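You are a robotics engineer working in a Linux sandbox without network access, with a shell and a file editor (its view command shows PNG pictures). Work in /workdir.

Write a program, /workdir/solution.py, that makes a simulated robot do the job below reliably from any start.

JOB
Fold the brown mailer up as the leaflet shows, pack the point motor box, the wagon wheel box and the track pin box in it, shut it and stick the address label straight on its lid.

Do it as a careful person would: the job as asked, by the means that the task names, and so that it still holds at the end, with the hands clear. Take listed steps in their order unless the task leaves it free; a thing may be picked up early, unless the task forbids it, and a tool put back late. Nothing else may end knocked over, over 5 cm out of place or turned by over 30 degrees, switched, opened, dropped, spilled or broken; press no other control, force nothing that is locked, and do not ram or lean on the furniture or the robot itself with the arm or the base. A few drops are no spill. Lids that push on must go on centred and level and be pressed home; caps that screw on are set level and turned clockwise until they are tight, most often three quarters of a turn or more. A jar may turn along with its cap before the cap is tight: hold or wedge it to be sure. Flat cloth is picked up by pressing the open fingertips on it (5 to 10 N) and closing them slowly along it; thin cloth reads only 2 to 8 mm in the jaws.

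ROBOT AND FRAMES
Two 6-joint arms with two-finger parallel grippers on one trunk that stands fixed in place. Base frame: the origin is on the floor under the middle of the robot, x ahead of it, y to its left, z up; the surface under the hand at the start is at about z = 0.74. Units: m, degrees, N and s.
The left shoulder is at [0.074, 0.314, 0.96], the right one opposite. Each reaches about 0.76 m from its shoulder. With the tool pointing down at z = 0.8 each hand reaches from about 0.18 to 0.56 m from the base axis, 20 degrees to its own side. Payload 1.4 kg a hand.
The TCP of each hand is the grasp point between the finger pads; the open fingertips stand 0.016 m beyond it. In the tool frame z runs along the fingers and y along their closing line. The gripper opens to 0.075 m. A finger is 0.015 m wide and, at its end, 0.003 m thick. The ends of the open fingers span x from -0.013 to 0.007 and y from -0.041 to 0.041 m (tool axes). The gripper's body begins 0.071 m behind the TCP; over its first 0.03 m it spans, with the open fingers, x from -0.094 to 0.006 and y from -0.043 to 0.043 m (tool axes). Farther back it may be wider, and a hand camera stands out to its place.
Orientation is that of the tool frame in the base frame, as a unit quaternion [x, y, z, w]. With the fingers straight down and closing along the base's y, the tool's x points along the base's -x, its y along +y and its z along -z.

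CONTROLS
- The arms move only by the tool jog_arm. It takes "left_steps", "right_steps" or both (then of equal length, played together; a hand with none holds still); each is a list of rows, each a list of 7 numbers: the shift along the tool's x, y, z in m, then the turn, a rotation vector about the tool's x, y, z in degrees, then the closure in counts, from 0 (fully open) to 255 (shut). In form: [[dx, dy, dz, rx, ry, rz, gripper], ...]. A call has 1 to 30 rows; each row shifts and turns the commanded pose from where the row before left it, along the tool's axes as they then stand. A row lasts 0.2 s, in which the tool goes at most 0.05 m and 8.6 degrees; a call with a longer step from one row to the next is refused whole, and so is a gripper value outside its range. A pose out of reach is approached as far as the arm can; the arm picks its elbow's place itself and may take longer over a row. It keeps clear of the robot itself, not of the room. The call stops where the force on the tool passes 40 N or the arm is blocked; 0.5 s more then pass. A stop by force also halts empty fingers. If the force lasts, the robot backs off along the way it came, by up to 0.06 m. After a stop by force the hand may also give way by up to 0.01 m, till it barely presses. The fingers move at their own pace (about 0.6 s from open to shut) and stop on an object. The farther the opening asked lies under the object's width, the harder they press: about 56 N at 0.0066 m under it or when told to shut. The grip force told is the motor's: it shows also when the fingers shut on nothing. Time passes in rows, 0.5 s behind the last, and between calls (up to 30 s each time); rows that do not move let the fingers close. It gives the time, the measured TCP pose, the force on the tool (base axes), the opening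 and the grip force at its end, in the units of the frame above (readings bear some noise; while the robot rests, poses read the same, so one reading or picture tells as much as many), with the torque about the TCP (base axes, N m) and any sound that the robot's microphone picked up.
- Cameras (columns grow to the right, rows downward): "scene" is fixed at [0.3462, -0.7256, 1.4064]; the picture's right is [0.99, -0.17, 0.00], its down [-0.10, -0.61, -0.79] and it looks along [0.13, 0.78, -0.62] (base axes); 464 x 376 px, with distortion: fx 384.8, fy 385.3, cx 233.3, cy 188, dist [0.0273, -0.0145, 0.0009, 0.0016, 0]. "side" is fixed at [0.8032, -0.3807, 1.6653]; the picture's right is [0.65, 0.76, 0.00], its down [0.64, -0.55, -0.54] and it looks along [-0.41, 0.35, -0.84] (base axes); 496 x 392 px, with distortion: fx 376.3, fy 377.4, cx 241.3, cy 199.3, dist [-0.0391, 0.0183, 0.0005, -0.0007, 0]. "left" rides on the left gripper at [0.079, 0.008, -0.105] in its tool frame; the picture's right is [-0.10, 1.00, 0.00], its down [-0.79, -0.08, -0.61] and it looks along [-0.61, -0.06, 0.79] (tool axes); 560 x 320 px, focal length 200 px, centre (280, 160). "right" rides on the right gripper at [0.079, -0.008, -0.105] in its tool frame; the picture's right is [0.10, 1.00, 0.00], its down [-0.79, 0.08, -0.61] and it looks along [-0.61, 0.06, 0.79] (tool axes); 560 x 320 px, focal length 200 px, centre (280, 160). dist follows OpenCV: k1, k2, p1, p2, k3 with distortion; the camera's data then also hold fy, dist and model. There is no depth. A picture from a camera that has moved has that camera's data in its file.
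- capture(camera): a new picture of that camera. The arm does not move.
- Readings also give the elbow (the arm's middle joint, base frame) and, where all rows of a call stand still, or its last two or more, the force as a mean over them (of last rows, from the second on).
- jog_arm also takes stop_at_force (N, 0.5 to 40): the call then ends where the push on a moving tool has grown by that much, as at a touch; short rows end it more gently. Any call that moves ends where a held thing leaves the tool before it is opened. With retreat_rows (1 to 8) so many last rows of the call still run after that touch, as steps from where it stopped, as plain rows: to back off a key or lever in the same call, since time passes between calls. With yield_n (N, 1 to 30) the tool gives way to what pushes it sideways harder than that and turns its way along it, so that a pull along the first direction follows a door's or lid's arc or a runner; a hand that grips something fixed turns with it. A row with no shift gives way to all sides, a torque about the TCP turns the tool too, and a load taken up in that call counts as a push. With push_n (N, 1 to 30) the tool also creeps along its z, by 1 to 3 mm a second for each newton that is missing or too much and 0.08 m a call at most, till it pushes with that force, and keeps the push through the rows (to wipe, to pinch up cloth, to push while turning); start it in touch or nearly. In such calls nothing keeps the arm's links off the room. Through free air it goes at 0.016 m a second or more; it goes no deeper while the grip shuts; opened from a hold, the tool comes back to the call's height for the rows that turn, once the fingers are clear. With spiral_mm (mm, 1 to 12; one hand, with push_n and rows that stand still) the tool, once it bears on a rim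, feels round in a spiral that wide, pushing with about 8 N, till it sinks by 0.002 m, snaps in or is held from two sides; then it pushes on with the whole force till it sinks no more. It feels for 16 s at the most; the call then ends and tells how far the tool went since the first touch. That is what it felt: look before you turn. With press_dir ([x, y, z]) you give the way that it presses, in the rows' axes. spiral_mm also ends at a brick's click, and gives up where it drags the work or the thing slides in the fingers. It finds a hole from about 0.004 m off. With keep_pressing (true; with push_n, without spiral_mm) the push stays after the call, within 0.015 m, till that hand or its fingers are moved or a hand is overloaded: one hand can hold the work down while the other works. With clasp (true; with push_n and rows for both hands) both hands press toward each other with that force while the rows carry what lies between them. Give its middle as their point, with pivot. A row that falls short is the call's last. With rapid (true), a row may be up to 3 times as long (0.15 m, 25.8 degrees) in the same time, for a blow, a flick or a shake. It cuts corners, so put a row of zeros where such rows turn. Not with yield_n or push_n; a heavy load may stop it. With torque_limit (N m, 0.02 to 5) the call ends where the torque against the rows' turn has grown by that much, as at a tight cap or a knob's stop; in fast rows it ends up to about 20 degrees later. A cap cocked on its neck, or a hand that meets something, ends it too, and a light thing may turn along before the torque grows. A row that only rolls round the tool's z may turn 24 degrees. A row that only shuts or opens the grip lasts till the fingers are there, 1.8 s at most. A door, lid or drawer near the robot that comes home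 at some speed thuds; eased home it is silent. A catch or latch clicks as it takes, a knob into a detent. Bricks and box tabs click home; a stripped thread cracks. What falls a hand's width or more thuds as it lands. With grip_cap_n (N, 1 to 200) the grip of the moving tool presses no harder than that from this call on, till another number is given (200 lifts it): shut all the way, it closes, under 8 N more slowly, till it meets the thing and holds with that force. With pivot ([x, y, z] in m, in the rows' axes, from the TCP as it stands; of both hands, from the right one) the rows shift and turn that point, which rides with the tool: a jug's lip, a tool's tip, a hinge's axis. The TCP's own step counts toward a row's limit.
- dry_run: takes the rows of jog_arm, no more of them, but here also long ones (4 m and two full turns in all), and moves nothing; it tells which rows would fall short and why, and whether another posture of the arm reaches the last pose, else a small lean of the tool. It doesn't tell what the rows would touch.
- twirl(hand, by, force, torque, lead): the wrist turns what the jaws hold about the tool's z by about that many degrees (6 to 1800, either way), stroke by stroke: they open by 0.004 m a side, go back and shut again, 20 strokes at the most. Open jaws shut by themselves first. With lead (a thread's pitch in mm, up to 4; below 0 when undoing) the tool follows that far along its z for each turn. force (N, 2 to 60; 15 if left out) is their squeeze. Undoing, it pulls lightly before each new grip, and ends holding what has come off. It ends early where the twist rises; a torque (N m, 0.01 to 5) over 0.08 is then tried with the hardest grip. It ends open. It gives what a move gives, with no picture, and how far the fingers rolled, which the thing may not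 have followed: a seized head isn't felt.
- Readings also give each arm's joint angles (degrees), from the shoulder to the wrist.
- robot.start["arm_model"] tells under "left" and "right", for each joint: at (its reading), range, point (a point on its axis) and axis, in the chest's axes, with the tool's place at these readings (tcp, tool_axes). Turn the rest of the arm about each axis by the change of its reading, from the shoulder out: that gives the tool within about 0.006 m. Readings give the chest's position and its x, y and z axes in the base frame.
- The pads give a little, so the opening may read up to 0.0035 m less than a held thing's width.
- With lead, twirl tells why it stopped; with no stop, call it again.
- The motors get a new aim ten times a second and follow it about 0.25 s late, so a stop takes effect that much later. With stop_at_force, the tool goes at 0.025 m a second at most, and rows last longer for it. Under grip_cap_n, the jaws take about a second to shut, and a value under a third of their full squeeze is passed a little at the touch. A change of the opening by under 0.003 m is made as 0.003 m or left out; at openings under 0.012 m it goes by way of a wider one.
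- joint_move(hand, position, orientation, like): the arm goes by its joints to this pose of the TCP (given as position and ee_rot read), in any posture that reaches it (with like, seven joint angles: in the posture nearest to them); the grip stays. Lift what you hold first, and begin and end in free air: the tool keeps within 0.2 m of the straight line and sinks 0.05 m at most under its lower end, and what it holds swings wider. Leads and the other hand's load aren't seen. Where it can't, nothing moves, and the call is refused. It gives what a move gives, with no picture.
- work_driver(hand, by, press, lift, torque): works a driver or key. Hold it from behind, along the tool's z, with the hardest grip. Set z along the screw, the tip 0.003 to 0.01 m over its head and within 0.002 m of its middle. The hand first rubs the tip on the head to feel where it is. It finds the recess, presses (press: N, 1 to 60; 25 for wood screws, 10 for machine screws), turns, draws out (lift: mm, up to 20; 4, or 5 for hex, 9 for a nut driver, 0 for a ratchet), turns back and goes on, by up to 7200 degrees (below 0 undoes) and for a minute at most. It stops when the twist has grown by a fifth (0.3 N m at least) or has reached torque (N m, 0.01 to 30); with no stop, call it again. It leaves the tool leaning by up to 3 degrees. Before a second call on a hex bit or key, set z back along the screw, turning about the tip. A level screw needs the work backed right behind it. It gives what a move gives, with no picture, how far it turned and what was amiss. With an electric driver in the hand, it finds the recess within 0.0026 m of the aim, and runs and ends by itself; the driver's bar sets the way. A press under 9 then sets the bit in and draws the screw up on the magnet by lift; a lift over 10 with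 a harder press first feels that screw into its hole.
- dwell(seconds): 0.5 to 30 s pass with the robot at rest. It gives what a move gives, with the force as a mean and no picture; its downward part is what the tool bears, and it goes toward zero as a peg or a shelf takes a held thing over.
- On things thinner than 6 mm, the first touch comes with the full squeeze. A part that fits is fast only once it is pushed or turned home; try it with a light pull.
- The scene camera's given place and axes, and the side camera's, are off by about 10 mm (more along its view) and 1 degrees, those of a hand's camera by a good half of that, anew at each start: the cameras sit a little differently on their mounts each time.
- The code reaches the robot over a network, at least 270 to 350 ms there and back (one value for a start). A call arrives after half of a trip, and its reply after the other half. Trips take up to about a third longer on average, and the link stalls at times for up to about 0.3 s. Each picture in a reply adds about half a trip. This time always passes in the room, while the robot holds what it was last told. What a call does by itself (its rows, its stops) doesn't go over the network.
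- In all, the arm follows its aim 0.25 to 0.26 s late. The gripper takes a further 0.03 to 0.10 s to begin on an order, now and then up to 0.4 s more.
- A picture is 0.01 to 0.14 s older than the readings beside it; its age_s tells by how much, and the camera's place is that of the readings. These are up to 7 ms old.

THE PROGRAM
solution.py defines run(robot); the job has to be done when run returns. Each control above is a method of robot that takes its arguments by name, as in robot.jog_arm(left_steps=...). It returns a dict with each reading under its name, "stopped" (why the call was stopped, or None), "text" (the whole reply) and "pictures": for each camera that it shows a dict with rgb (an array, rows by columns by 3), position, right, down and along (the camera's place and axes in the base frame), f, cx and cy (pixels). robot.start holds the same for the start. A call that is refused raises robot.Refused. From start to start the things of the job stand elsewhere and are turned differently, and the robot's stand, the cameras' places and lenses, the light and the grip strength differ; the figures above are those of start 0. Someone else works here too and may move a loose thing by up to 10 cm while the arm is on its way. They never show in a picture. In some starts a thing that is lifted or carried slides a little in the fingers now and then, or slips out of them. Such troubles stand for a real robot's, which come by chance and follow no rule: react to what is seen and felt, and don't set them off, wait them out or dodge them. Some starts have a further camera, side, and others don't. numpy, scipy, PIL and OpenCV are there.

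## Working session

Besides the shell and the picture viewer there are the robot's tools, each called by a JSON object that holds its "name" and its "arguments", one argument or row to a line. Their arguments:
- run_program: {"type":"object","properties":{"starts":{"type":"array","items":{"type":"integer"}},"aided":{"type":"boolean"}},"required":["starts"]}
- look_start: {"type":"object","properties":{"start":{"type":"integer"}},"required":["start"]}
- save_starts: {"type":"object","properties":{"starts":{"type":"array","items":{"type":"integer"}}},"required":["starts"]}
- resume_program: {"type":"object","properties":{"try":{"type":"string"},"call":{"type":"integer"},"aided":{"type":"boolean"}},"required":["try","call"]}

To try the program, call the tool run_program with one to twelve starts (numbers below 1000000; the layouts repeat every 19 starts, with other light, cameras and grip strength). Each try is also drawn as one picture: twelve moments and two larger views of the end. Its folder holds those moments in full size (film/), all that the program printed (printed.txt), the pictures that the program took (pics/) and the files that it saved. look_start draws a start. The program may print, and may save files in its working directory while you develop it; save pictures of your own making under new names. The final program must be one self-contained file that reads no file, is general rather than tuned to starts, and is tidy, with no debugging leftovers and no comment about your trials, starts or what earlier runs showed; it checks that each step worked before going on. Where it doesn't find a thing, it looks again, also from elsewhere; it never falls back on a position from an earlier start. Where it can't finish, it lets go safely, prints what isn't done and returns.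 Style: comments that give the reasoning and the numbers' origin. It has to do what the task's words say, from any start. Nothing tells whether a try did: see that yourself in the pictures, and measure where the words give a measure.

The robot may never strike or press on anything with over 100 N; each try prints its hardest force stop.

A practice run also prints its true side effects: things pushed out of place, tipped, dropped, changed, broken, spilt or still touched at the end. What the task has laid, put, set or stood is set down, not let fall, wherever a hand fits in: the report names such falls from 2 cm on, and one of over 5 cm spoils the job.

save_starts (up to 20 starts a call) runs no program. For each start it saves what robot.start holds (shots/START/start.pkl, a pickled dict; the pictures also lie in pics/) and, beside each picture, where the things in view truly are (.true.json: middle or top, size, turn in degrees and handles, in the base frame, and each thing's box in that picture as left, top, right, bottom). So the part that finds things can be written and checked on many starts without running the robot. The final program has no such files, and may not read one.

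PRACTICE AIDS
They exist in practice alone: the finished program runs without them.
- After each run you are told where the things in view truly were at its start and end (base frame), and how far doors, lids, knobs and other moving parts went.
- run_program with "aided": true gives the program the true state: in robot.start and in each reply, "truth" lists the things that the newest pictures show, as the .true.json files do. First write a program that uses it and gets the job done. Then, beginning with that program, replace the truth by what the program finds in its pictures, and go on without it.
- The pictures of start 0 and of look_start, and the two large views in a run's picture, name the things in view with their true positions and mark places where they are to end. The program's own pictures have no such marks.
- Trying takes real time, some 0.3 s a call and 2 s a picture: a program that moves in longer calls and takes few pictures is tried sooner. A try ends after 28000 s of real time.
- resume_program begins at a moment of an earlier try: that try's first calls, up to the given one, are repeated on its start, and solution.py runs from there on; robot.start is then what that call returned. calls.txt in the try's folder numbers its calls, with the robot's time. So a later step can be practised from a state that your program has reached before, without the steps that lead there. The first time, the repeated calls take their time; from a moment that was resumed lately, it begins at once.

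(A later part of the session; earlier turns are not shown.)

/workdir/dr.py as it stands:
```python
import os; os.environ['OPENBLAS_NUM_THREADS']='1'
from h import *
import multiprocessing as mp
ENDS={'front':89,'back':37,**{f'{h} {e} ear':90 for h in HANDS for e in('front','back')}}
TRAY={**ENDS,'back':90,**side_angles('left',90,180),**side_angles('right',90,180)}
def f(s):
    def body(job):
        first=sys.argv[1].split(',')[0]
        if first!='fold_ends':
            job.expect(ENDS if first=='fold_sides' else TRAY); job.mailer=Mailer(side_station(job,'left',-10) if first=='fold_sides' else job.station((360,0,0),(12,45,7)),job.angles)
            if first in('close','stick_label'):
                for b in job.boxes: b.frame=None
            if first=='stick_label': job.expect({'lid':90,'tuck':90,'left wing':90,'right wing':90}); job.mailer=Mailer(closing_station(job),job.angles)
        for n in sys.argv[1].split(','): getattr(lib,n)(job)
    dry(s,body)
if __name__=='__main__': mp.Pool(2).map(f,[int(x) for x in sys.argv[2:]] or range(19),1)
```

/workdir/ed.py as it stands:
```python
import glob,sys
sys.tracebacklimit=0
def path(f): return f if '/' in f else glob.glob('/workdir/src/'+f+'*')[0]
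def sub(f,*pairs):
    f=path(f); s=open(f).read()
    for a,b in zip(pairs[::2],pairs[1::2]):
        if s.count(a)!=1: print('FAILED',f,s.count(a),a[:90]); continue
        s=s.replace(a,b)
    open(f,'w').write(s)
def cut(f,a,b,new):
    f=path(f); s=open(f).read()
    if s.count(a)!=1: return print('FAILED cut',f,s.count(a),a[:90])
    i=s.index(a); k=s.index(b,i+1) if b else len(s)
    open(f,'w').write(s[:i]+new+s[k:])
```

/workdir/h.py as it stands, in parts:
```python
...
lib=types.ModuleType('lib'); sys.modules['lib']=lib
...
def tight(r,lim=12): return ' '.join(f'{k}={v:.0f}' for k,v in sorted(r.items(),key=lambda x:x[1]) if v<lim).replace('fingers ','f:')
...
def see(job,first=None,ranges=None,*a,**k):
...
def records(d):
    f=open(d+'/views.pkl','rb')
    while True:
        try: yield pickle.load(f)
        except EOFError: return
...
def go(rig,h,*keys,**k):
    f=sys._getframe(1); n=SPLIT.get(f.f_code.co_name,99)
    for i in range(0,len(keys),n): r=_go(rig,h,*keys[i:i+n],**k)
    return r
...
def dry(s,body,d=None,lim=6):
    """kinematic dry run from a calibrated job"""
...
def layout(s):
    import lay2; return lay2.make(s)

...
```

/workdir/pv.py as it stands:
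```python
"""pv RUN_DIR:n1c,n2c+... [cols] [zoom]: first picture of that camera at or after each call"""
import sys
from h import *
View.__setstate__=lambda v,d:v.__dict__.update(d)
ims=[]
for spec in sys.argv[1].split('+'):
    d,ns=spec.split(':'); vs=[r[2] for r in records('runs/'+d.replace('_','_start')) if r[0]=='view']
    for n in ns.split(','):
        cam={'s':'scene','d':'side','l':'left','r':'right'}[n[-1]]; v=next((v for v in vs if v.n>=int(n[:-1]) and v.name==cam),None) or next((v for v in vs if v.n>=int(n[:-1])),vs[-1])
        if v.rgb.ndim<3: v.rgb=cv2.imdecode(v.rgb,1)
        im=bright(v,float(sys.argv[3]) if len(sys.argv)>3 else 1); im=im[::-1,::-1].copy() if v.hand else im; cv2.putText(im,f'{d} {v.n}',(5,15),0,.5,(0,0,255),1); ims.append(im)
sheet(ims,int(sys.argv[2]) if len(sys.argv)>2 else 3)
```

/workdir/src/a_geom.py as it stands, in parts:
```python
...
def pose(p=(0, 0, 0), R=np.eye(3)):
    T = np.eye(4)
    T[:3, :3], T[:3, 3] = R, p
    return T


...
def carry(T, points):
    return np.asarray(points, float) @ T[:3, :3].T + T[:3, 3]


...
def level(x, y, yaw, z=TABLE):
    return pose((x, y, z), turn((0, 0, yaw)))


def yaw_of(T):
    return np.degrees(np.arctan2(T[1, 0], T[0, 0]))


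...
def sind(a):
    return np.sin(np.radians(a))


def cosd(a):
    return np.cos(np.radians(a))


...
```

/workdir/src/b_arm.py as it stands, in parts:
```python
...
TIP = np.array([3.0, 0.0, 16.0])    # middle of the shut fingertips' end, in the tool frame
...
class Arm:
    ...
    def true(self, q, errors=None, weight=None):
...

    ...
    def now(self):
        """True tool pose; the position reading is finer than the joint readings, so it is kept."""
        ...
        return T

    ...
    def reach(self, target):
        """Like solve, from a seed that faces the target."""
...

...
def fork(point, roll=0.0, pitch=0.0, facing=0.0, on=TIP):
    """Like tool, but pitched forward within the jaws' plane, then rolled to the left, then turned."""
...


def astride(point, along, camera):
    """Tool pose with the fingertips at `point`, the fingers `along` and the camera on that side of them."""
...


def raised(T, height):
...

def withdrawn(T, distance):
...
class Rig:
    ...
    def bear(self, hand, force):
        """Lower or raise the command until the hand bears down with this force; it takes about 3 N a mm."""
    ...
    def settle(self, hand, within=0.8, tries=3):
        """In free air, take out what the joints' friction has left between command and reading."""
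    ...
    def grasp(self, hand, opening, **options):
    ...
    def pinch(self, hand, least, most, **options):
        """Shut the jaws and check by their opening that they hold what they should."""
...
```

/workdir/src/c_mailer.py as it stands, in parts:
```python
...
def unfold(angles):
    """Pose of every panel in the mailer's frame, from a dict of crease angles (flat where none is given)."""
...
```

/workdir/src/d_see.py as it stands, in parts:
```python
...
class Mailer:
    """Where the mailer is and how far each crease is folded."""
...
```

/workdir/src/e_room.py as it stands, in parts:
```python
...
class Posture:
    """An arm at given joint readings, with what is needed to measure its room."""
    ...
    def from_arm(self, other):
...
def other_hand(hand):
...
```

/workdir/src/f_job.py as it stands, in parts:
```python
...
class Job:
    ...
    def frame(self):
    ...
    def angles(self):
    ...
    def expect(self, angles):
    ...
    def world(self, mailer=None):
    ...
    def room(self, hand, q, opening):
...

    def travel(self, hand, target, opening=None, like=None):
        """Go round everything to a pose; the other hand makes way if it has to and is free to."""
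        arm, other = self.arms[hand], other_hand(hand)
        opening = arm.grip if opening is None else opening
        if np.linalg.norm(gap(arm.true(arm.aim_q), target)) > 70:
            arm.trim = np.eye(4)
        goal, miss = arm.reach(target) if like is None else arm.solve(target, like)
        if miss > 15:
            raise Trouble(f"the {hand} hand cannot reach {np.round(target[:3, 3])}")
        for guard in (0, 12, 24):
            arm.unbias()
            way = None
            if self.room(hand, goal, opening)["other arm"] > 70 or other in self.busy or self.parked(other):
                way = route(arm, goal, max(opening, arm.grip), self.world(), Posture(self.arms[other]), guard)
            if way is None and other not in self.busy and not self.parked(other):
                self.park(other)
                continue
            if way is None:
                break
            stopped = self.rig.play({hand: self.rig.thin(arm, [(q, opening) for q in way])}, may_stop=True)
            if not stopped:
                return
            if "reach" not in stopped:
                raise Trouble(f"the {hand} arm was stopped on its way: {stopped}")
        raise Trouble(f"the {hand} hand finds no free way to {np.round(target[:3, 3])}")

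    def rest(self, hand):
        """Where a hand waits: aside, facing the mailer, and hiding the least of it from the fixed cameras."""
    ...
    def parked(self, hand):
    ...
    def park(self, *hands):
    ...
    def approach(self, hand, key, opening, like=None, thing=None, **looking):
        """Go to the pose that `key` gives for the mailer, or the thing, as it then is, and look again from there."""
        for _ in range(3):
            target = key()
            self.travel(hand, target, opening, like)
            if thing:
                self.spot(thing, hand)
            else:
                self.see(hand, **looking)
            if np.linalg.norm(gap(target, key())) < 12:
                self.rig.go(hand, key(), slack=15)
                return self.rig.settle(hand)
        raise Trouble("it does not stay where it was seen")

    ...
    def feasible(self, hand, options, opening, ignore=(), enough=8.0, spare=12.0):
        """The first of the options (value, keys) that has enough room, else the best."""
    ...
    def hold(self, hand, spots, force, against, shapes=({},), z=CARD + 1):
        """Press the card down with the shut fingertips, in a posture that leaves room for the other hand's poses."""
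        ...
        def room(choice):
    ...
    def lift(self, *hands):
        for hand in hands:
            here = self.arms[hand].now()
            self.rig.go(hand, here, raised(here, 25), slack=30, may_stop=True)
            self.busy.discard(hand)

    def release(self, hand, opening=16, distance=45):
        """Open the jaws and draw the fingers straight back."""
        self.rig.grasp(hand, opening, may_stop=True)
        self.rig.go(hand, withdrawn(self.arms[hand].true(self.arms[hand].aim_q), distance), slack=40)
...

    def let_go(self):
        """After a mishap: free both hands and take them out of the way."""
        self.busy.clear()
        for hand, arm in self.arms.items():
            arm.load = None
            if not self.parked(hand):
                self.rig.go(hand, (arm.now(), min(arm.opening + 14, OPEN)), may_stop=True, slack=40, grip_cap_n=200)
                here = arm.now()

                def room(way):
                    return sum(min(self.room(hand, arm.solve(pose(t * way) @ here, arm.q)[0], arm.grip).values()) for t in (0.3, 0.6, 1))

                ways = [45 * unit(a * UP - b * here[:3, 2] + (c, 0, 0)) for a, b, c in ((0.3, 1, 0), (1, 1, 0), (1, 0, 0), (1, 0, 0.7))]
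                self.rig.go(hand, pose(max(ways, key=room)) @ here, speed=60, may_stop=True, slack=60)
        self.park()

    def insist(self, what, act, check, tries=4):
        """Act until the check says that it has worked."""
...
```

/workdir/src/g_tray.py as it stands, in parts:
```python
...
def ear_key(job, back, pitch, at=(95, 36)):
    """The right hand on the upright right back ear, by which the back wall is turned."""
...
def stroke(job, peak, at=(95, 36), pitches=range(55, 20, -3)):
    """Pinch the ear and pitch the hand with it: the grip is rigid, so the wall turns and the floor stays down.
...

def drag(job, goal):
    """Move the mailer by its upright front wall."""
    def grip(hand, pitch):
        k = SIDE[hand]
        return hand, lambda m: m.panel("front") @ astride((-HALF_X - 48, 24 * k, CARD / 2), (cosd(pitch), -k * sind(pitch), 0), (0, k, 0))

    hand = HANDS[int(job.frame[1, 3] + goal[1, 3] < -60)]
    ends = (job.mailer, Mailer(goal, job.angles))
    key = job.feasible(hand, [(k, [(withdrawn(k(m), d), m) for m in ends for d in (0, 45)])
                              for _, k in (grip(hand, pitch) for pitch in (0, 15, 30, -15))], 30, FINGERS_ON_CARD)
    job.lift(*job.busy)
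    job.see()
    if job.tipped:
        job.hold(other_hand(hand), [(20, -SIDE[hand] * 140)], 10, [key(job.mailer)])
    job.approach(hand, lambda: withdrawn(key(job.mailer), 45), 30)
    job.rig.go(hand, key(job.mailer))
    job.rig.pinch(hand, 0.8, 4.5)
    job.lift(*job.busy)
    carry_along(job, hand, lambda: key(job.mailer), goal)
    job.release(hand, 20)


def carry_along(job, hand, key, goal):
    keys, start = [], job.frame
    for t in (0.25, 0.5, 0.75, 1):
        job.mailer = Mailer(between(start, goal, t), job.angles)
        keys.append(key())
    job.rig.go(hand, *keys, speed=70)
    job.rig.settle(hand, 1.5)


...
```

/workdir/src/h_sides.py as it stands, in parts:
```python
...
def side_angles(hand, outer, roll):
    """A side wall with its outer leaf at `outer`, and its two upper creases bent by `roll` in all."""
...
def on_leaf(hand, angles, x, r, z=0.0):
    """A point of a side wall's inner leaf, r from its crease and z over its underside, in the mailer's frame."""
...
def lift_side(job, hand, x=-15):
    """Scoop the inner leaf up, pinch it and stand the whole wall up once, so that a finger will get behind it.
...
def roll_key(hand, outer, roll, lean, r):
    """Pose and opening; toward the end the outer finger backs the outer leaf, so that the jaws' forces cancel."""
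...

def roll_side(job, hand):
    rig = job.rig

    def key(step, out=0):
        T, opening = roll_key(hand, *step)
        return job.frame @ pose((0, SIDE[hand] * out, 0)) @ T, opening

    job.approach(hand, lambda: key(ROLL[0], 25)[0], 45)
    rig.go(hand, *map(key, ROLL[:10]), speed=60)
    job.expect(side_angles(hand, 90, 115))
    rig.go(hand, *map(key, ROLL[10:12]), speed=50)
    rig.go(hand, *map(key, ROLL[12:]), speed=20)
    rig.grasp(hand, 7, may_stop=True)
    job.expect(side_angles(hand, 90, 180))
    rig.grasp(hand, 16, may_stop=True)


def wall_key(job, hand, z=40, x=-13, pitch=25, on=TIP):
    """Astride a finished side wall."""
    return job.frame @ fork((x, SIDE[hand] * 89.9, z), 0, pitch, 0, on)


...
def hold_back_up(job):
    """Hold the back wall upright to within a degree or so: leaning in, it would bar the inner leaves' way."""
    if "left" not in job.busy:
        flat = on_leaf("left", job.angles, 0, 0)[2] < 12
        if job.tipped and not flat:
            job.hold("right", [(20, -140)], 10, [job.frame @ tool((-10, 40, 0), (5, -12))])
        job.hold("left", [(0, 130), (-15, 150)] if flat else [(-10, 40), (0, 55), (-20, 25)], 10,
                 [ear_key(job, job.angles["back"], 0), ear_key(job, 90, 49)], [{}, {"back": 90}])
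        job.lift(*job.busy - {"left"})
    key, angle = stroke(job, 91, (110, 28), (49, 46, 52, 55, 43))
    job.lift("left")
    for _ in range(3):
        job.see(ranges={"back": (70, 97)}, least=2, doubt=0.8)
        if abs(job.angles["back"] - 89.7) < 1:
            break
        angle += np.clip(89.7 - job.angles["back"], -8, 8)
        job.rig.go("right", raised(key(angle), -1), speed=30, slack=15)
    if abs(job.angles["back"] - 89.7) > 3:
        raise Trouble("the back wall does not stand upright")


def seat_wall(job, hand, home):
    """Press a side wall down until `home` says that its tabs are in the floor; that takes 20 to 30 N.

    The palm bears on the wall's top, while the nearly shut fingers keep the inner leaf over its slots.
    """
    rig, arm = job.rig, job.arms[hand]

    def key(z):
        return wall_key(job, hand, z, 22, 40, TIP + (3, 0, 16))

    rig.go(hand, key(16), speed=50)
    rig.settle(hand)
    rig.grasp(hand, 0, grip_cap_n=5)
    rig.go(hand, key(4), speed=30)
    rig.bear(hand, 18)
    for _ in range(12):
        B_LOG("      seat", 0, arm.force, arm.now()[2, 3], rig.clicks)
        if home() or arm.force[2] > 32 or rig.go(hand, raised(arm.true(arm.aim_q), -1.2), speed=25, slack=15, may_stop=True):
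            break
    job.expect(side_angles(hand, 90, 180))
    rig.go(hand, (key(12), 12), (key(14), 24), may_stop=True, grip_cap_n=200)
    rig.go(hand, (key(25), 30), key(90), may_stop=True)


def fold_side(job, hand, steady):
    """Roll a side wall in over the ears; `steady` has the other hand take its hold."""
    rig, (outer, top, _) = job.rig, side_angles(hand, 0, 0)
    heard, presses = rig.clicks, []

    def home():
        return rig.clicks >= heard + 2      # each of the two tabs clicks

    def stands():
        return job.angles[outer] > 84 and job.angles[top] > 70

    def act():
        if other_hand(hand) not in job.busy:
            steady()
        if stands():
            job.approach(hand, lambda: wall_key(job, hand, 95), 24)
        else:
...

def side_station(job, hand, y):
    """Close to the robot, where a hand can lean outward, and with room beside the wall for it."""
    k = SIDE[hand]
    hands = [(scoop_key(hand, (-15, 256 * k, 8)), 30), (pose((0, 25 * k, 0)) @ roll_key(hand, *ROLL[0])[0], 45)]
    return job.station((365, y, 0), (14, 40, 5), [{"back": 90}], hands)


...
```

```bash
cd /workdir; ./sl 92 70 | cut -c1-140
```

```text
== 092_start26
[500] approach 2v 0.79/343 e[9 0 0] back=37/37
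[513] hold_back_up 2v 0.81/342 e[9 1 0] back=89/91
 520 L41 r [34 -97 47] [1 0 -0] w2 g58 front=87 RFear=89 Router=6 back=91 RBear=89 tilt6
 522 L42 l [-16 224 28] [1 2 -1] w30 g0 tilt6
 524 L43 r [33 -91 48] [-0 -2 1] w2 g58 Router=1 Linner=3 Ltop=4 Louter=7 
 526 L44 l [-16 204 58] [1 3 -1] w30 g1 Linner=11 Ltop=12 Louter=13 slid[2 -5 0]
 528 L45 l [-17 200 60] [-0 1 0] w2 g58 Linner=30 Ltop=24 Louter=4 slid[-1 3 0]
 530 L46 l [-21 93 131] [2 3 4] w2 g58 back=90 RBear=93 Linner=23 Ltop=21 Lwing=-7 LFear=89 slid[3 -4 1] tilt3
 532 L47 l [-20 167 107] [-1 2 4] w2 g58 Linner=20 Ltop=17 Louter=35 tilt3
[537] lift_side 2v 0.76/423 moved[-2.4 -5.3 2.4] e[7 1 1] TILT2 Louter=30 Ltop=10/9 Lwing=0/-7
[539] approach 1v 0.76/153 e[9 1 0] TILT2 
 STOP 546 stopped in row 6 (left hand): the held thing left the tool; the commanded pose is now the measured one
 550 L141 l [7 92 25] [0 1 -1] w16 g2 RBear=88 Linner=102 Ltop=72 LBear=90 Louter=90 slid[1 7 -3]
 555 L143 l [14 92 30] [-1 2 -0] w13 g6 back=91 Linner=107 Ltop=69 slid[5 -1 -1] tilt2
 557 L144 l [18 86 22] [-4 4 9] w13 g8 slid[1 -7 -1]
 bear 0 18 [-5.9 5.2 11.6] 770.0
 bear 0 18 [-9.3 6.5 20 ] 769.0
 seat 0 [-9.3 6.5 20 ] 769.0 0
 563 L148 l [23 86 15] [-10 6 26] w13 g8 
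 seat 0 [-10.2 6.5 26.1] 768.6 0
 565 L148 l [23 86 15] [-12 7 31] w14 g9 
 seat 0 [-12.4 7.1 31.2] 768.6 0
 567 L148 l [24 85 15] [-12 8 30] w14 g9 Linner=109 
 seat 0 [-11.9 7.8 30 ] 768.7 0
 569 L148 l [24 86 14] [-14 8 33] w14 g9 
 seat 0 [-14 7.6 32.8] 767.6 0
 571 L151 l [21 86 32] [-1 1 -1] w24 g1 Linner=94 slid[-3 5 0]
 573 L152 l [21 86 111] [-1 0 -1] w30 g0 Linner=63 Ltop=52 slid[-2 1 2]
[578] check 4v 0.70/413 moved[6.7 3.5 -5.2] e[9 1 -0] Louter=62/52 Ltop=20/52 Linner=20/63 Lwing=0/-6
[581] approach 2v 0.66/306 e[10 -0 -0] Louter=62/52 Ltop=20/51
 STOP 584 stopped in row 25 (left hand): the force on the tool passed its limit at 46 N (the readings are from after the
 !! rolling the left side wall in: the move was stopped: stopped in row 25 (left hand): the force on the tool passed its limit at 46 N (the 
[594] check 4v 0.70/879 moved[-4.2 -0.3 -0.9] e[-2 4 -0] TILT36 back=41 Louter=51/51 Ltop=57/50 Linner=56/62
[595] drag 1v 0.71/345 e[-1 3 -0] TILT36 Ltop=57/50 Linner=56/62
 bias 9 right [-7 -4 5 -1 0 -2] [-1 -0 -0]
[597] approach 1v 0.75/158 e[-3 3 -0] TILT36 
 touch right 5.1 [-0 1 9]
[605] approach 1v 0.87/140 e[9 1 -0] Linner=56/62
[618] check 1v 0.89/259 moved[4.6 -0.2 0.2] e[11 -0 0] Linner=56/62
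 hold -1 (12, (-20, 25), 15, 0)
[621] approach 1v 0.90/232 e[9 1 0] Ltop=57/50 Linner=56/62
[629] approach 1v 0.70/88 e[9 1 1] back=38/39 Linner=56/65
[643] hold_back_up 4v 0.68/286 moved[-36.5 7 -3.1] e[10 3 1] back=92/49 Linner=56/64
[648] hold_back_up LOST {'back': 46, 'Linner': 64}
 !! rolling the left side wall in: the mailer is not to be seen in the shape expected
RecursionError: maximum recursion depth exceeded
```

```bash
cd /workdir; python3 tr.py 092_26 540 560 | cut -c1-150; python3 pv.py 092_26:551l,556l 2 1.3
```

```text
540 approach:170 roll_side:75 l[-15 225 37] F[0 0 0] w45 g0 lead[2 4 1 1 -1 0]  
541 settle:380 approach:171 l[-12 229 39] F[0 1 -1] w45 g0 lead[0 5 0 1 0 0]  
542 settle:380 approach:171 l[-13 230 39] F[-1 0 0] w45 g0 lead[0 5 -1 1 0 0]  
543 settle:380 approach:171 l[-13 230 38] F[0 1 -1] w45 g0 lead[0 5 -1 1 0 0]  
544 roll_side:76 fold_side:176 l[-12 60 46] F[-1 1 2] w71 g0 lead[-2 6 -5 1 0 0]  
545 roll_side:78 fold_side:176 l[-12 71 20] F[0 1 4] w44 g0 lead[-2 7 -5 2 0 0]  
546 roll_side:79 fold_side:176 l[-12 88 15] F[1 -2 0] w12 g6 lead[0 0 0 0 0 0]  stopped in row 6 (left hand): the held thing left 
547 roll_side:79 fold_side:176 l[-13 88 16] F[-1 1 -1] w12 g5 lead[0 2 0 0 0 0]  
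548 grasp:383 roll_side:80 l[-13 89 16] F[0 0 -1] w9 g36 lead[0 1 0 0 0 0]  
549 grasp:383 roll_side:82 l[-13 89 16] F[-1 0 0] w16 g0 lead[0 1 0 0 0 0]  
550 seat_wall:141 fold_side:177 l[7 92 25] F[0 1 -1] w16 g2 lead[7 -3 5 -1 -2 1]  
552 settle:380 seat_wall:142 l[10 93 29] F[0 1 -3] w16 g3 lead[10 -6 6 -2 -3 1]  
553 settle:380 seat_wall:142 l[13 92 30] F[-2 3 -1] w16 g3 lead[11 -8 7 -2 -3 0]  
554 settle:380 seat_wall:142 l[14 91 30] F[1 2 -3] w16 g2 lead[11 -10 7 -3 -3 0]  
555 grasp:383 seat_wall:143 l[14 92 30] F[-1 2 0] w13 g6 lead[11 -10 7 -3 -3 0]  
557 seat_wall:144 fold_side:177 l[18 86 22] F[-4 4 9] w13 g8 lead[8 -5 3 -2 -2 1] (r F[3 -3 -1])  
559 bear:344 seat_wall:145 l[19 86 20] F[-5 4 10] w13 g9 lead[6 -5 2 -2 -1 1] (r F[3 -3 -1])  
560 bear:344 seat_wall:145 l[21 86 19] F[-4 5 9] w13 g8 lead[5 -5 1 -2 -1 1] (r F[3 -3 -2])  
```

View /workdir/v/a.png

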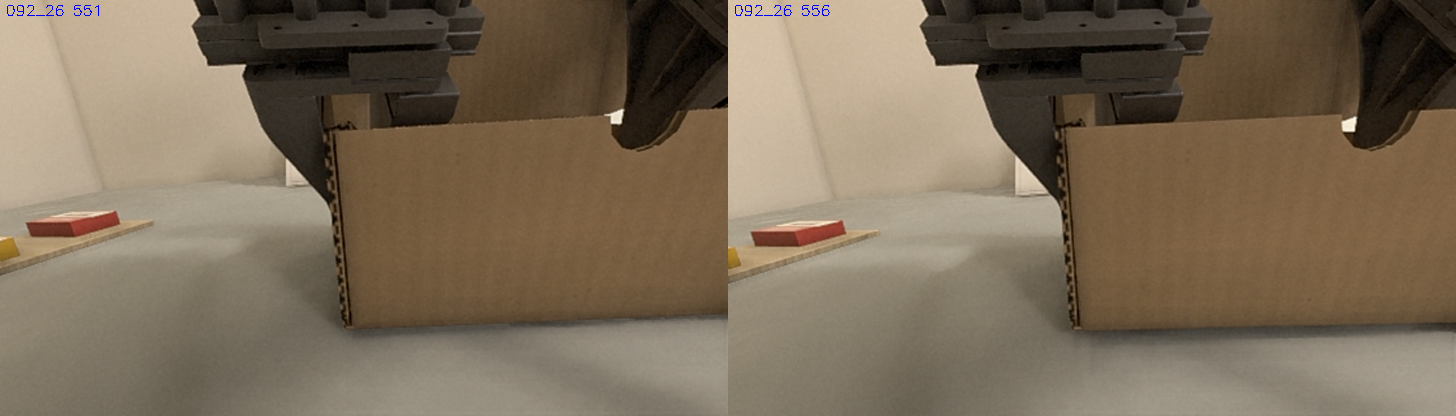

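```bash
cd /workdir; cat > e1.py <<'E'
from ed import *
cut('h_sides','def roll_side','def wall_key','''def sprung_key(hand, outer):
    """For a wall that has sprung half open: the outer finger lies along the outer leaf, the inner one reaches over the other."""
    k = SIDE[hand]
    point = carry(unfold({hand + " outer": outer})[hand + " outer"], (-13, k * (HALF_Y + 64), -1))
    return fork(point, -k * (90 - outer), 25, 0, TIP + (0, 32 * k, 0)), 64


def roll_side(job, hand):
    rig, outer = job.rig, job.angles[hand + " outer"]

    def key(way, out=0):
        return job.frame @ pose((0, SIDE[hand] * out, 0)) @ way[0], way[1]

    ways = [roll_key(hand, *step) for step in ROLL]
    if job.angles[hand + " top"] > 38:
        ways[:9] = [sprung_key(hand, a) for a in np.linspace(outer - 8, 90, 5)]
        job.approach(hand, lambda: withdrawn(key(ways[0], 6)[0], 25), ways[0][1])
    else:
        job.approach(hand, lambda: key(ways[0], 25)[0], ways[0][1])
    rig.go(hand, *map(key, ways[:-5]), speed=60)
    job.expect(side_angles(hand, 90, 115))
    rig.go(hand, *map(key, ways[-5:-3]), speed=50)
    rig.go(hand, *map(key, ways[-3:]), speed=20)
    rig.grasp(hand, 7, may_stop=True)
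    job.expect(side_angles(hand, 90, 180))
    rig.grasp(hand, 16, may_stop=True)


''')
cut('h_sides','''    if "left" not in job.busy:
        flat''','''    for _ in range(3):
        job.see(ranges={"back"''','''    if "left" not in job.busy and on_leaf("left", job.angles, 0, 0)[2] < 12:
        job.hold("left", [(0, 130), (-15, 150)], 10, [ear_key(job, job.angles["back"], 0), ear_key(job, 90, 49)], [{}, {"back": 90}])
    elif "left" not in job.busy:        # the side wall no longer lies flat
        take_front(job, "left", job.frame, 45, (30, 15, 0))
    key, angle = stroke(job, 91, (110, 28), (49, 46, 52, 55, 43))
    (job.release if job.arms["left"].opening > 0.8 else job.lift)("left")
''')
cut('h_sides','def seat_wall','def side_station','''def seat_wall(job, hand, home):
    """Press a side wall down with the palm until `home` says that its tabs are in the floor; that takes 20 to 30 N.

    Only a hard squeeze brings the inner leaf over its slots, and only a light one lets it slide down; so the two take turns.
    """
    rig, arm = job.rig, job.arms[hand]

    def key(z):
        return wall_key(job, hand, z, 22, 40, TIP + (3, 0, 16))

    rig.go(hand, key(16), speed=50)
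    rig.settle(hand, 3)
    rig.grasp(hand, 0, grip_cap_n=8)
    rig.go(hand, key(4), speed=30)
    rig.bear(hand, 12)
    for force, squeeze in ((0, 35), (22, 12), (22, 5), (30, 45), (30, 12), (33, 4), (33, 0)):
        for _ in range(6):
            if not home() and np.linalg.norm(arm.force) < force:
                rig.go(hand, raised(arm.true(arm.aim_q), -1.2), speed=25, slack=15, may_stop=True)
        if squeeze and not home():
            rig.grasp(hand, 0, grip_cap_n=squeeze, may_stop=True)
    job.expect(side_angles(hand, 90, 180))
    rig.go(hand, (key(12), 12), (key(14), 24), may_stop=True, grip_cap_n=200)
    rig.go(hand, (key(25), 30), key(90), may_stop=True)


def fold_side(job, hand, steady):
    """Roll a side wall in over the ears; `steady` has the other hand take its hold."""
    rig, (outer, top, _) = job.rig, side_angles(hand, 0, 0)
    heard, presses, mishaps = rig.clicks, [], []

    def home():
        return rig.clicks >= heard + 2      # each of the two tabs clicks

    def work():
        if job.angles[outer] < 28:
            lift_side(job, hand)
        if job.angles[outer] > 84:
            job.approach(hand, lambda: wall_key(job, hand, 95), 24)
        elif job.angles[outer] >= 28:
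            roll_side(job, hand)
        if job.angles[outer] > 84:
            seat_wall(job, hand, home)
            presses.append(home())

    def act():
        if other_hand(hand) not in job.busy:
            steady()
        try:
            work()
        except Trouble as trouble:      # the other hand's hold is worth keeping
            mishaps.append(trouble)
            if len(mishaps) % 3 == 0:
                raise
            print(f"rolling the {hand} side wall in: {trouble}")
            job.let_go(hand)

    def check():
        """A wall whose tabs have missed their slots springs half open; one that stays through three presses counts as home."""
        held, rolled = "right" in job.busy or hand == "right" or home(), job.angles[top] > 50
        if not held and job.angles["back"] > 50:
            job.expect({"back": 39})
        if rolled and not home():
            job.expect(side_angles(hand, 52, 112))
        job.see(hand, {**({} if held else {"back": (28, 94)}), **({outer: (36, 94)} if rolled else {outer: (0, 70), top: (0, 60)})}, least=2)
        if job.angles[outer] > 84:
            job.expect(side_angles(hand, 90, 180))
        return job.angles[outer] > 84 and (home() or len(presses) > 2)

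    job.insist(f"rolling the {hand} side wall in", act, check, 7)


''')
cut('g_tray','def drag','def carry_along','''def take_front(job, hand, goal, y=24, pitches=(0, 15, 30, -15)):
    """Pinch the upright front wall, in a way that reaches to the goal as well; returns the hand's pose on the mailer."""
    k, ends = SIDE[hand], (job.mailer, Mailer(goal, job.angles))
    keys = [unfold(job.angles)["front"] @ astride((-HALF_X - 48, y * k, CARD / 2), (cosd(p), -k * sind(p), 0), (0, k, 0)) for p in pitches]
    key = job.feasible(hand, [(T, [(withdrawn(m.frame @ T, d), m) for m in ends for d in (0, 45)]) for T in keys], 30, FINGERS_ON_CARD)
    job.lift(*job.busy)
    job.see()
    if job.tipped:
        job.hold(other_hand(hand), [(20, -k * 140)], 10, [job.frame @ key])
    job.approach(hand, lambda: withdrawn(job.frame @ key, 45), 30)
    job.rig.go(hand, job.frame @ key)
    job.rig.pinch(hand, 0.8, 4.5)
    job.lift(*job.busy)
    job.busy.add(hand)
    return key


def drag(job, goal):
    """Move the mailer by its front wall; the other hand needs its side wall flat, to press a tipped blank down."""
    hand = HANDS[int(job.frame[1, 3] + goal[1, 3] < -60 and job.angles["left outer"] < 10)]
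    key = take_front(job, hand, goal)
    carry_along(job, hand, lambda: job.frame @ key, goal)
    job.release(hand, 20)


''')
sub('f_job','''    def travel(self, hand, target, opening=None, like=None):
        """Go round everything to a pose; the other hand makes way if it has to and is free to."""
        arm, other = self.arms[hand], other_hand(hand)
''','''    def travel(self, hand, target, opening=None, like=None, yielding=False):
        """Go round everything to a pose; the other hand makes way if it has to and is free to."""
        arm, other = self.arms[hand], other_hand(hand)
''','''            way = None
            if self.room(hand, goal, opening)["other arm"] > 70 or other in self.busy or self.parked(other):
''','''            way, stays = None, yielding or other in self.busy or self.parked(other)
            if stays or self.room(hand, goal, opening)["other arm"] > 70:
''','''            if way is None and other not in self.busy and not self.parked(other):
                self.park(other)
''','''            if way is None and not stays:
                self.travel(other, self.rest(other), yielding=True)
''','''    def let_go(self):
        """After a mishap: free both hands and take them out of the way."""
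        self.busy.clear()
        for hand, arm in self.arms.items():
            arm.load = None
''','''    def let_go(self, *hands):
        """After a mishap: free these hands, or both, and take them out of the way."""
        hands = hands or HANDS
        self.busy -= set(hands)
        for hand in hands:
            arm = self.arms[hand]
            arm.load = None
''','''        self.park()

    def insist''','''        for hand in hands:
            try:
                self.park(hand)
            except Trouble:     # hemmed in, as far as is known; above it all there is room
                self.rig.go(hand, raised(self.arms[hand].now(), 90), speed=60, may_stop=True, slack=90)
        self.park(*hands)

    def insist''')
sub('f_job','''        except Trouble:     # hemmed''','''        except Trouble:     # hemmed''')
E
python3 e1.py; cat > t4.py <<'E'
from h import *
import dr,sys
def body(job):
    job.expect({**dr.ENDS,**side_angles('left',52,112)}); job.mailer=Mailer(side_station(job,'left',-10),job.angles); job.tipped=True; lib.B_LOG=lambda *a:print(*a) if 'hold' in a[0] else None
    hold_back_up(job); roll_side(job,'left')
dry(0,body)
E
python3 t4.py | cut -c1-600; grep -n "STOP 546\|^546" runs/092_start26/calls.txt runs/092_start26/log.txt | head -3; ./mk 092_26:last "pass" >/dev/null; python3 - <<'E'
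import sys; sys.path.insert(0,'/workdir')
from h import *
for r in records('/workdir/runs/092_start26'):
    if r[0]=='see' and r[1]<541: print(r[1],r[2].frame[:3,3],yaw_of(r[2].frame))
E
```

```text
    hold 20 (12, (20, -140), 5, 0)
0  | stroke:r:other arm=-1 hold_back_up:r:right wing=4 hold_back_up:r:lid=4 Job.lift:l:other arm=5
runs/092_start26/calls.txt:546:546 755.4 s jog_arm
runs/092_start26/log.txt:12:   STOP 546 stopped in row 6 (left hand): the held thing left the tool; the commanded pose is now the measured one
498 [363.8  65.4 740. ] -3.8147939602961056
511 [363.   64.4 740. ] -3.7762488528606557
514 [363.1  64.7 740. ] -3.7401536404467244
535 [363.6  65.1 740. ] -3.4300096138740814
538 [361.1  59.7 740. ] -1.0771190024776924
```

```bash
cd /workdir; cat > t4.py <<'E'
from h import *
import dr,sys
job=layout(0); job.expect({**dr.ENDS,**side_angles('left',52,112)}); job.mailer=Mailer(level(365,-10,0),job.angles); L,R=job.arms.values()
ps=[Posture(R,R.reach(ear_key(job,a,a-42,(110,28)))[0],10) for a in (38,60,75,90)]
for y in (45,60):
  for p in (15,30,40):
    T=job.frame@unfold(job.angles)["front"] @ astride((-HALF_X - 48, y, CARD / 2), (cosd(p), -sind(p), 0), (0, 1, 0)); q,m=L.reach(T); P=Posture(L,q,30)
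    print(y,p,round(m),[round(P.from_arm(x)) for x in ps],tight(P.room(job.world())))
E
python3 t4.py; ./mk 090_26:twisted "H.SPY={'seat_wall','roll_side'}
real=lib.seat_wall
def fake(job,hand,home):
    lib.seat_wall=real; job.rig.go(hand,(wall_key(job,hand,25),40),wall_key(job,hand,110))
lib.seat_wall=fake
fold_sides(job)"
```

```text
45 15 0 [17, 25, 15, -7] f:left inner=8
45 30 0 [12, 18, -2, 2] f:left inner=-3
45 40 0 [54, 32, 26, 39] f:left inner=-5 f:left front ear=11
60 15 0 [22, 31, 13, -10] f:left inner=-4
60 30 0 [20, 10, 7, 16] f:left inner=-3 f:left front ear=7
60 40 0 [36, 46, 37, 54] f:left inner=-2 f:left front ear=2
090_26 ['CHECK twisted 497 802s']
```

{"name": "resume_program", "arguments": {
  "try": "090_start26",
  "call": 497,
  "aided": true
}}

```text
start 26: the program ran to its end; ended at 975 s after 201 calls; force stops 0; side effects: none; picture: runs/093_start26/film.png
truly, at the start (base frame, m): brown mailer middle [0.294, 0.077, 0.741], turned -78.0 degrees; point motor box middle [0.357, 0.486, 0.754], turned 73.0 degrees; brown mailer inside top [0.298, 0.078, 0.743], turned -78.0 degrees; wagon wheel box middle [0.435, 0.462, 0.754], turned 73.0 degrees; track pin box middle [0.513, 0.438, 0.754], turned 73.0 degrees; address label middle [0.438, -0.267, 0.815], turned -120.0 degrees; brown mailer front wall middle [0.203, 0.058, 0.741], turned to 0.0 degrees (shut 90.0, open 0.0); brown mailer right front ear middle [0.228, -0.055, 0.741], turned to -0.0 degrees (shut 90.0, open 0.0); brown mailer right outer wall middle [0.321, -0.05, 0.741], turned to -0.0 degrees (shut 90.0, open 0.0); brown mailer right wall top middle [0.329, -0.089, 0.741], turned to 0.0 degrees (shut 90.0, open 0.0); brown mailer back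 wall middle [0.385, 0.097, 0.741], turned to -0.0 degrees (shut 90.0, open 0.0); brown mailer right back ear middle [0.407, -0.016, 0.741], turned to 0.0 degrees (shut 90.0, open 0.0); brown mailer left inner wall middle [0.25, 0.282, 0.741], turned to 0.0 degrees (shut 90.0, open 0.0); brown mailer left wall top middle [0.258, 0.243, 0.741], turned to 0.0 degrees (shut 90.0, open 0.0); brown mailer right inner wall middle [0.337, -0.127, 0.741], turned to 0.0 degrees (shut 90.0, open 0.0); brown mailer left back ear middle [0.359, 0.209, 0.741], turned to 0.0 degrees (shut 90.0, open 0.0)
truly, at the end (base frame, m): brown mailer middle [0.359, 0.185, 0.741], turned -88.0 degrees; point motor box middle [0.357, 0.486, 0.754], turned 73.0 degrees; brown mailer inside top [0.363, 0.185, 0.743], turned -88.0 degrees; wagon wheel box middle [0.435, 0.462, 0.754], turned 73.0 degrees; track pin box middle [0.513, 0.438, 0.754], turned 73.0 degrees; address label middle [0.438, -0.267, 0.815], turned -120.0 degrees; brown mailer left wall top middle [0.355, 0.275, 0.815], turned to 82.0 degrees (shut 90.0, open 0.0); brown mailer right wall top middle [0.363, 0.095, 0.815], turned to 80.2 degrees (shut 90.0, open 0.0); brown mailer right lid wing middle [0.423, 0.078, 0.869], turned to 0.4 degrees (shut 90.0, open 0.0); brown mailer left inner wall middle [0.356, 0.271, 0.78], turned to 97.4 degrees (shut 90.0, open 0.0); brown mailer left lid wing middle [0.417, 0.296, 0.869], turned to -6.3 degrees (shut 90.0, open 0.0); brown mailer left outer wall middle [0.355, 0.278, 0.778], turned to 89.7 degrees (shut 90.0, open 0.0); brown mailer left front ear middle [0.324, 0.274, 0.777], turned to 89.5 degrees (shut 90.0, open 0.0); brown mailer right inner wall middle [0.363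, 0.099, 0.78], turned to 99.1 degrees (shut 90.0, open 0.0); brown mailer right outer wall middle [0.363, 0.091, 0.778], turned to 89.7 degrees (shut 90.0, open 0.0); brown mailer right back ear middle [0.395, 0.096, 0.777], turned to 89.5 degrees (shut 90.0, open 0.0)
truly, parts that move: brown mailer front wall turns from 90 (shut) to 0 (open) degrees: 0 at the start, 0 to 88.5 on the way, 88.2 at the end; brown mailer right front ear turns from 90 (shut) to 0 (open) degrees: -0 at the start, -0 to 90 on the way, 89.5 at the end; brown mailer right outer wall turns from 90 (shut) to 0 (open) degrees: -0 at the start, -2.1 to 90.3 on the way, 89.7 at the end; brown mailer right wall top turns from 90 (shut) to 0 (open) degrees: 0 at the start, -1.2 to 99.4 on the way, 80.2 at the end; brown mailer back wall turns from 90 (shut) to 0 (open) degrees: -0 at the start, -0 to 90.9 on the way, 89.7 at the end; brown mailer right back ear turns from 90 (shut) to 0 (open) degrees: 0 at the start, 0 to 94 on the way, 89.5 at the end; brown mailer left inner wall turns from 90 (shut) to 0 (open) degrees: 0 at the start, -1.2 to 100.7 on the way, 97.4 at the end; brown mailer left wall top turns from 90 (shut) to 0 (open) degrees: 0 at the start, -1.2 to 99 on the way, 82 at the end
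```

```bash
cd /workdir; ./sl 93 70 | cut -c1-130
```

```text
== 093_start26
[500] approach 2v 0.79/341 e[9 0 0] back=37/37
[511] hold_back_up 2v 0.80/342 e[9 1 0] back=89/91
[528] lift_side 2v 0.73/396 moved[-1.8 -3.4 3.2] e[8 1 1] TILT2 Louter=34 Ltop=9/9 Lwing=0/-7
[530] approach 1v 0.84/174 e[9 0 0] TILT2 
 535 L87 l [-12 60 46] [-1 2 2] w71 g0 front=87 RFear=89 RBear=93 Linner=28 Ltop=82 LBear=91 Louter=90 LFear=90 
 537 L89 l [-12 71 20] [0 1 2] w44 g0 Linner=46 Ltop=99 slid[-1 -2 0]
 STOP 539 stopped in row 6 (left hand): the held thing left the tool; the commanded pose is now the measured one
 540 L90 l [-13 89 16] [-0 -0 -0] w11 g0 back=90 Linner=100 Ltop=79 
 541 L90 l [-13 89 16] [-0 -0 -0] w11 g0 
 NOTE 543 heard click, click
 543 L91 l [-13 89 16] [-0 0 -0] w9 g38 
 545 L93 l [-13 89 15] [1 -1 0] w16 g0 
[549] check 2v 0.80/391 moved[-2.7 -2.2 0.3] e[10 1 -0] Louter=90/90 Ltop=90/80 Linner=90/99 Lwing=0/-6
CHECK left 549 90s cpu4 [360 58] 0
[551] approach 1v 0.72/203 e[11 2 -0] Ltop=90/80 Linner=90/99 Lwing=0/-6
 !! rolling the right side wall in: the right hand finds no free way to [319 -372 966]
[568] check 4v 0.82/878 e[10 0 1] Ltop=90/80 Linner=90/99 Lwing=0/-6 Router=-0 Rtop=0/1
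[570] approach 1v 0.72/237 e[11 1 0] Ltop=90/80 Linner=90/99 Lwing=0/-6
[582] approach 1v 0.78/245 e[10 1 -0] Ltop=90/81 Linner=90/99 Lwing=0/-6
 !! rolling the right side wall in: the right hand cannot reach [350 110 870], by 16 mm
[597] check 4v 0.80/674 moved[-0.8 2.6 -0.1] e[9 4 -0] Ltop=90/81 Linner=90/99 Lwing=0/-6 Router=-0 Rtop=6
[599] approach 1v 0.77/241 moved[-0.1 -3.1 0.1] e[9 1 -0] Ltop=90/81 Linner=90/99 Lwing=0/-6
 !! rolling the right side wall in: the right hand cannot reach [349 110 870], by 15 mm
[614] check 4v 0.79/669 moved[2.7 4.5 0.7] e[9 4 0] Ltop=90/81 Linner=90/99 Lwing=0/-6 Router=2 Rtop=8
[616] approach 1v 0.80/255 moved[-0.2 -3.1 0.2] e[9 1 1] Ltop=90/81 Linner=90/99 Lwing=0/-6
 !! rolling the right side wall in: the right hand cannot reach [353 111 870], by 16 mm
[635] check 4v 0.76/953 moved[0.7 30.2 -0.2] e[9 -1 0] Ltop=90/81 Linner=90/98 Lwing=0/-6 Router=4 Rtop=9
[637] approach 1v 0.82/228 moved[-0.2 3.4 -0.5] e[9 2 -0] Ltop=90/81 Linner=90/98 Lwing=0/-6
[649] approach 1v 0.84/278 e[11 1 -0] Ltop=90/81 Linner=90/99 Lwing=0/-6
[664] lift_side 2v 0.69/351 moved[1.5 2.7 -1 ] e[4 3 -0] TILT3 Ltop=90/82 Linner=90/98 Lwing=0/-6 Router=39 Rtop=10/10
[666] approach 1v 0.67/141 e[6 3 1] TILT3 Ltop=90/82 Linner=90/98 Lwing=0/-6
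 669 L87 r [-12 -59 50] [-0 -1 1] w71 g0 front=88 Router=90 Rtop=80 RBear=91 Linner=98 Ltop=82 Rinner=28 slid[13 126 1] tilt3
 671 L89 r [-12 -70 23] [-2 -2 3] w45 g1 Rtop=99 Rinner=44 slid[-1 2 0] tilt2
 STOP 673 stopped in row 6 (right hand): the held thing left the tool; the commanded pose is now the measured one
 674 L90 r [-12 -88 18] [-0 1 3] w12 g2 Rtop=70 RBear=90 Rinner=108 tilt2
 675 L90 r [-12 -88 18] [-0 1 3] w12 g2 tilt2
 677 L91 r [-12 -90 17] [-1 -1 2] w9 g25 Rtop=74 Rinner=106 tilt2
 679 L93 r [-12 -89 17] [-1 -1 1] w16 g0 Rinner=103 tilt2
 681 L149 r [12 -90 28] [0 1 -1] w16 g1 Rtop=77 tilt2
 684 L151 r [15 -89 30] [1 2 -0] w9 g9 tilt2
 686 L152 r [17 -90 27] [-3 -1 7] w9 g10 
 NOTE 690 heard click, click
 bear 0 12 [-3.1 -2.1 10 ] 778.2
 691 L161 r [16 -92 30] [-0 -1 -1] w24 g0 Rtop=80 Rinner=99 slid[-2 0 2]
 693 L162 r [17 -91 106] [1 1 0] w30 g0 
[696] check 2v 0.64/257 moved[-0.7 3.7 1.8] e[9 3 0] Ltop=90/82 Linner=90/98 Router=88/90 Rtop=90/80 Rinner=90/99
CHECK tray 698 387s cpu23 [368 188] 2
```

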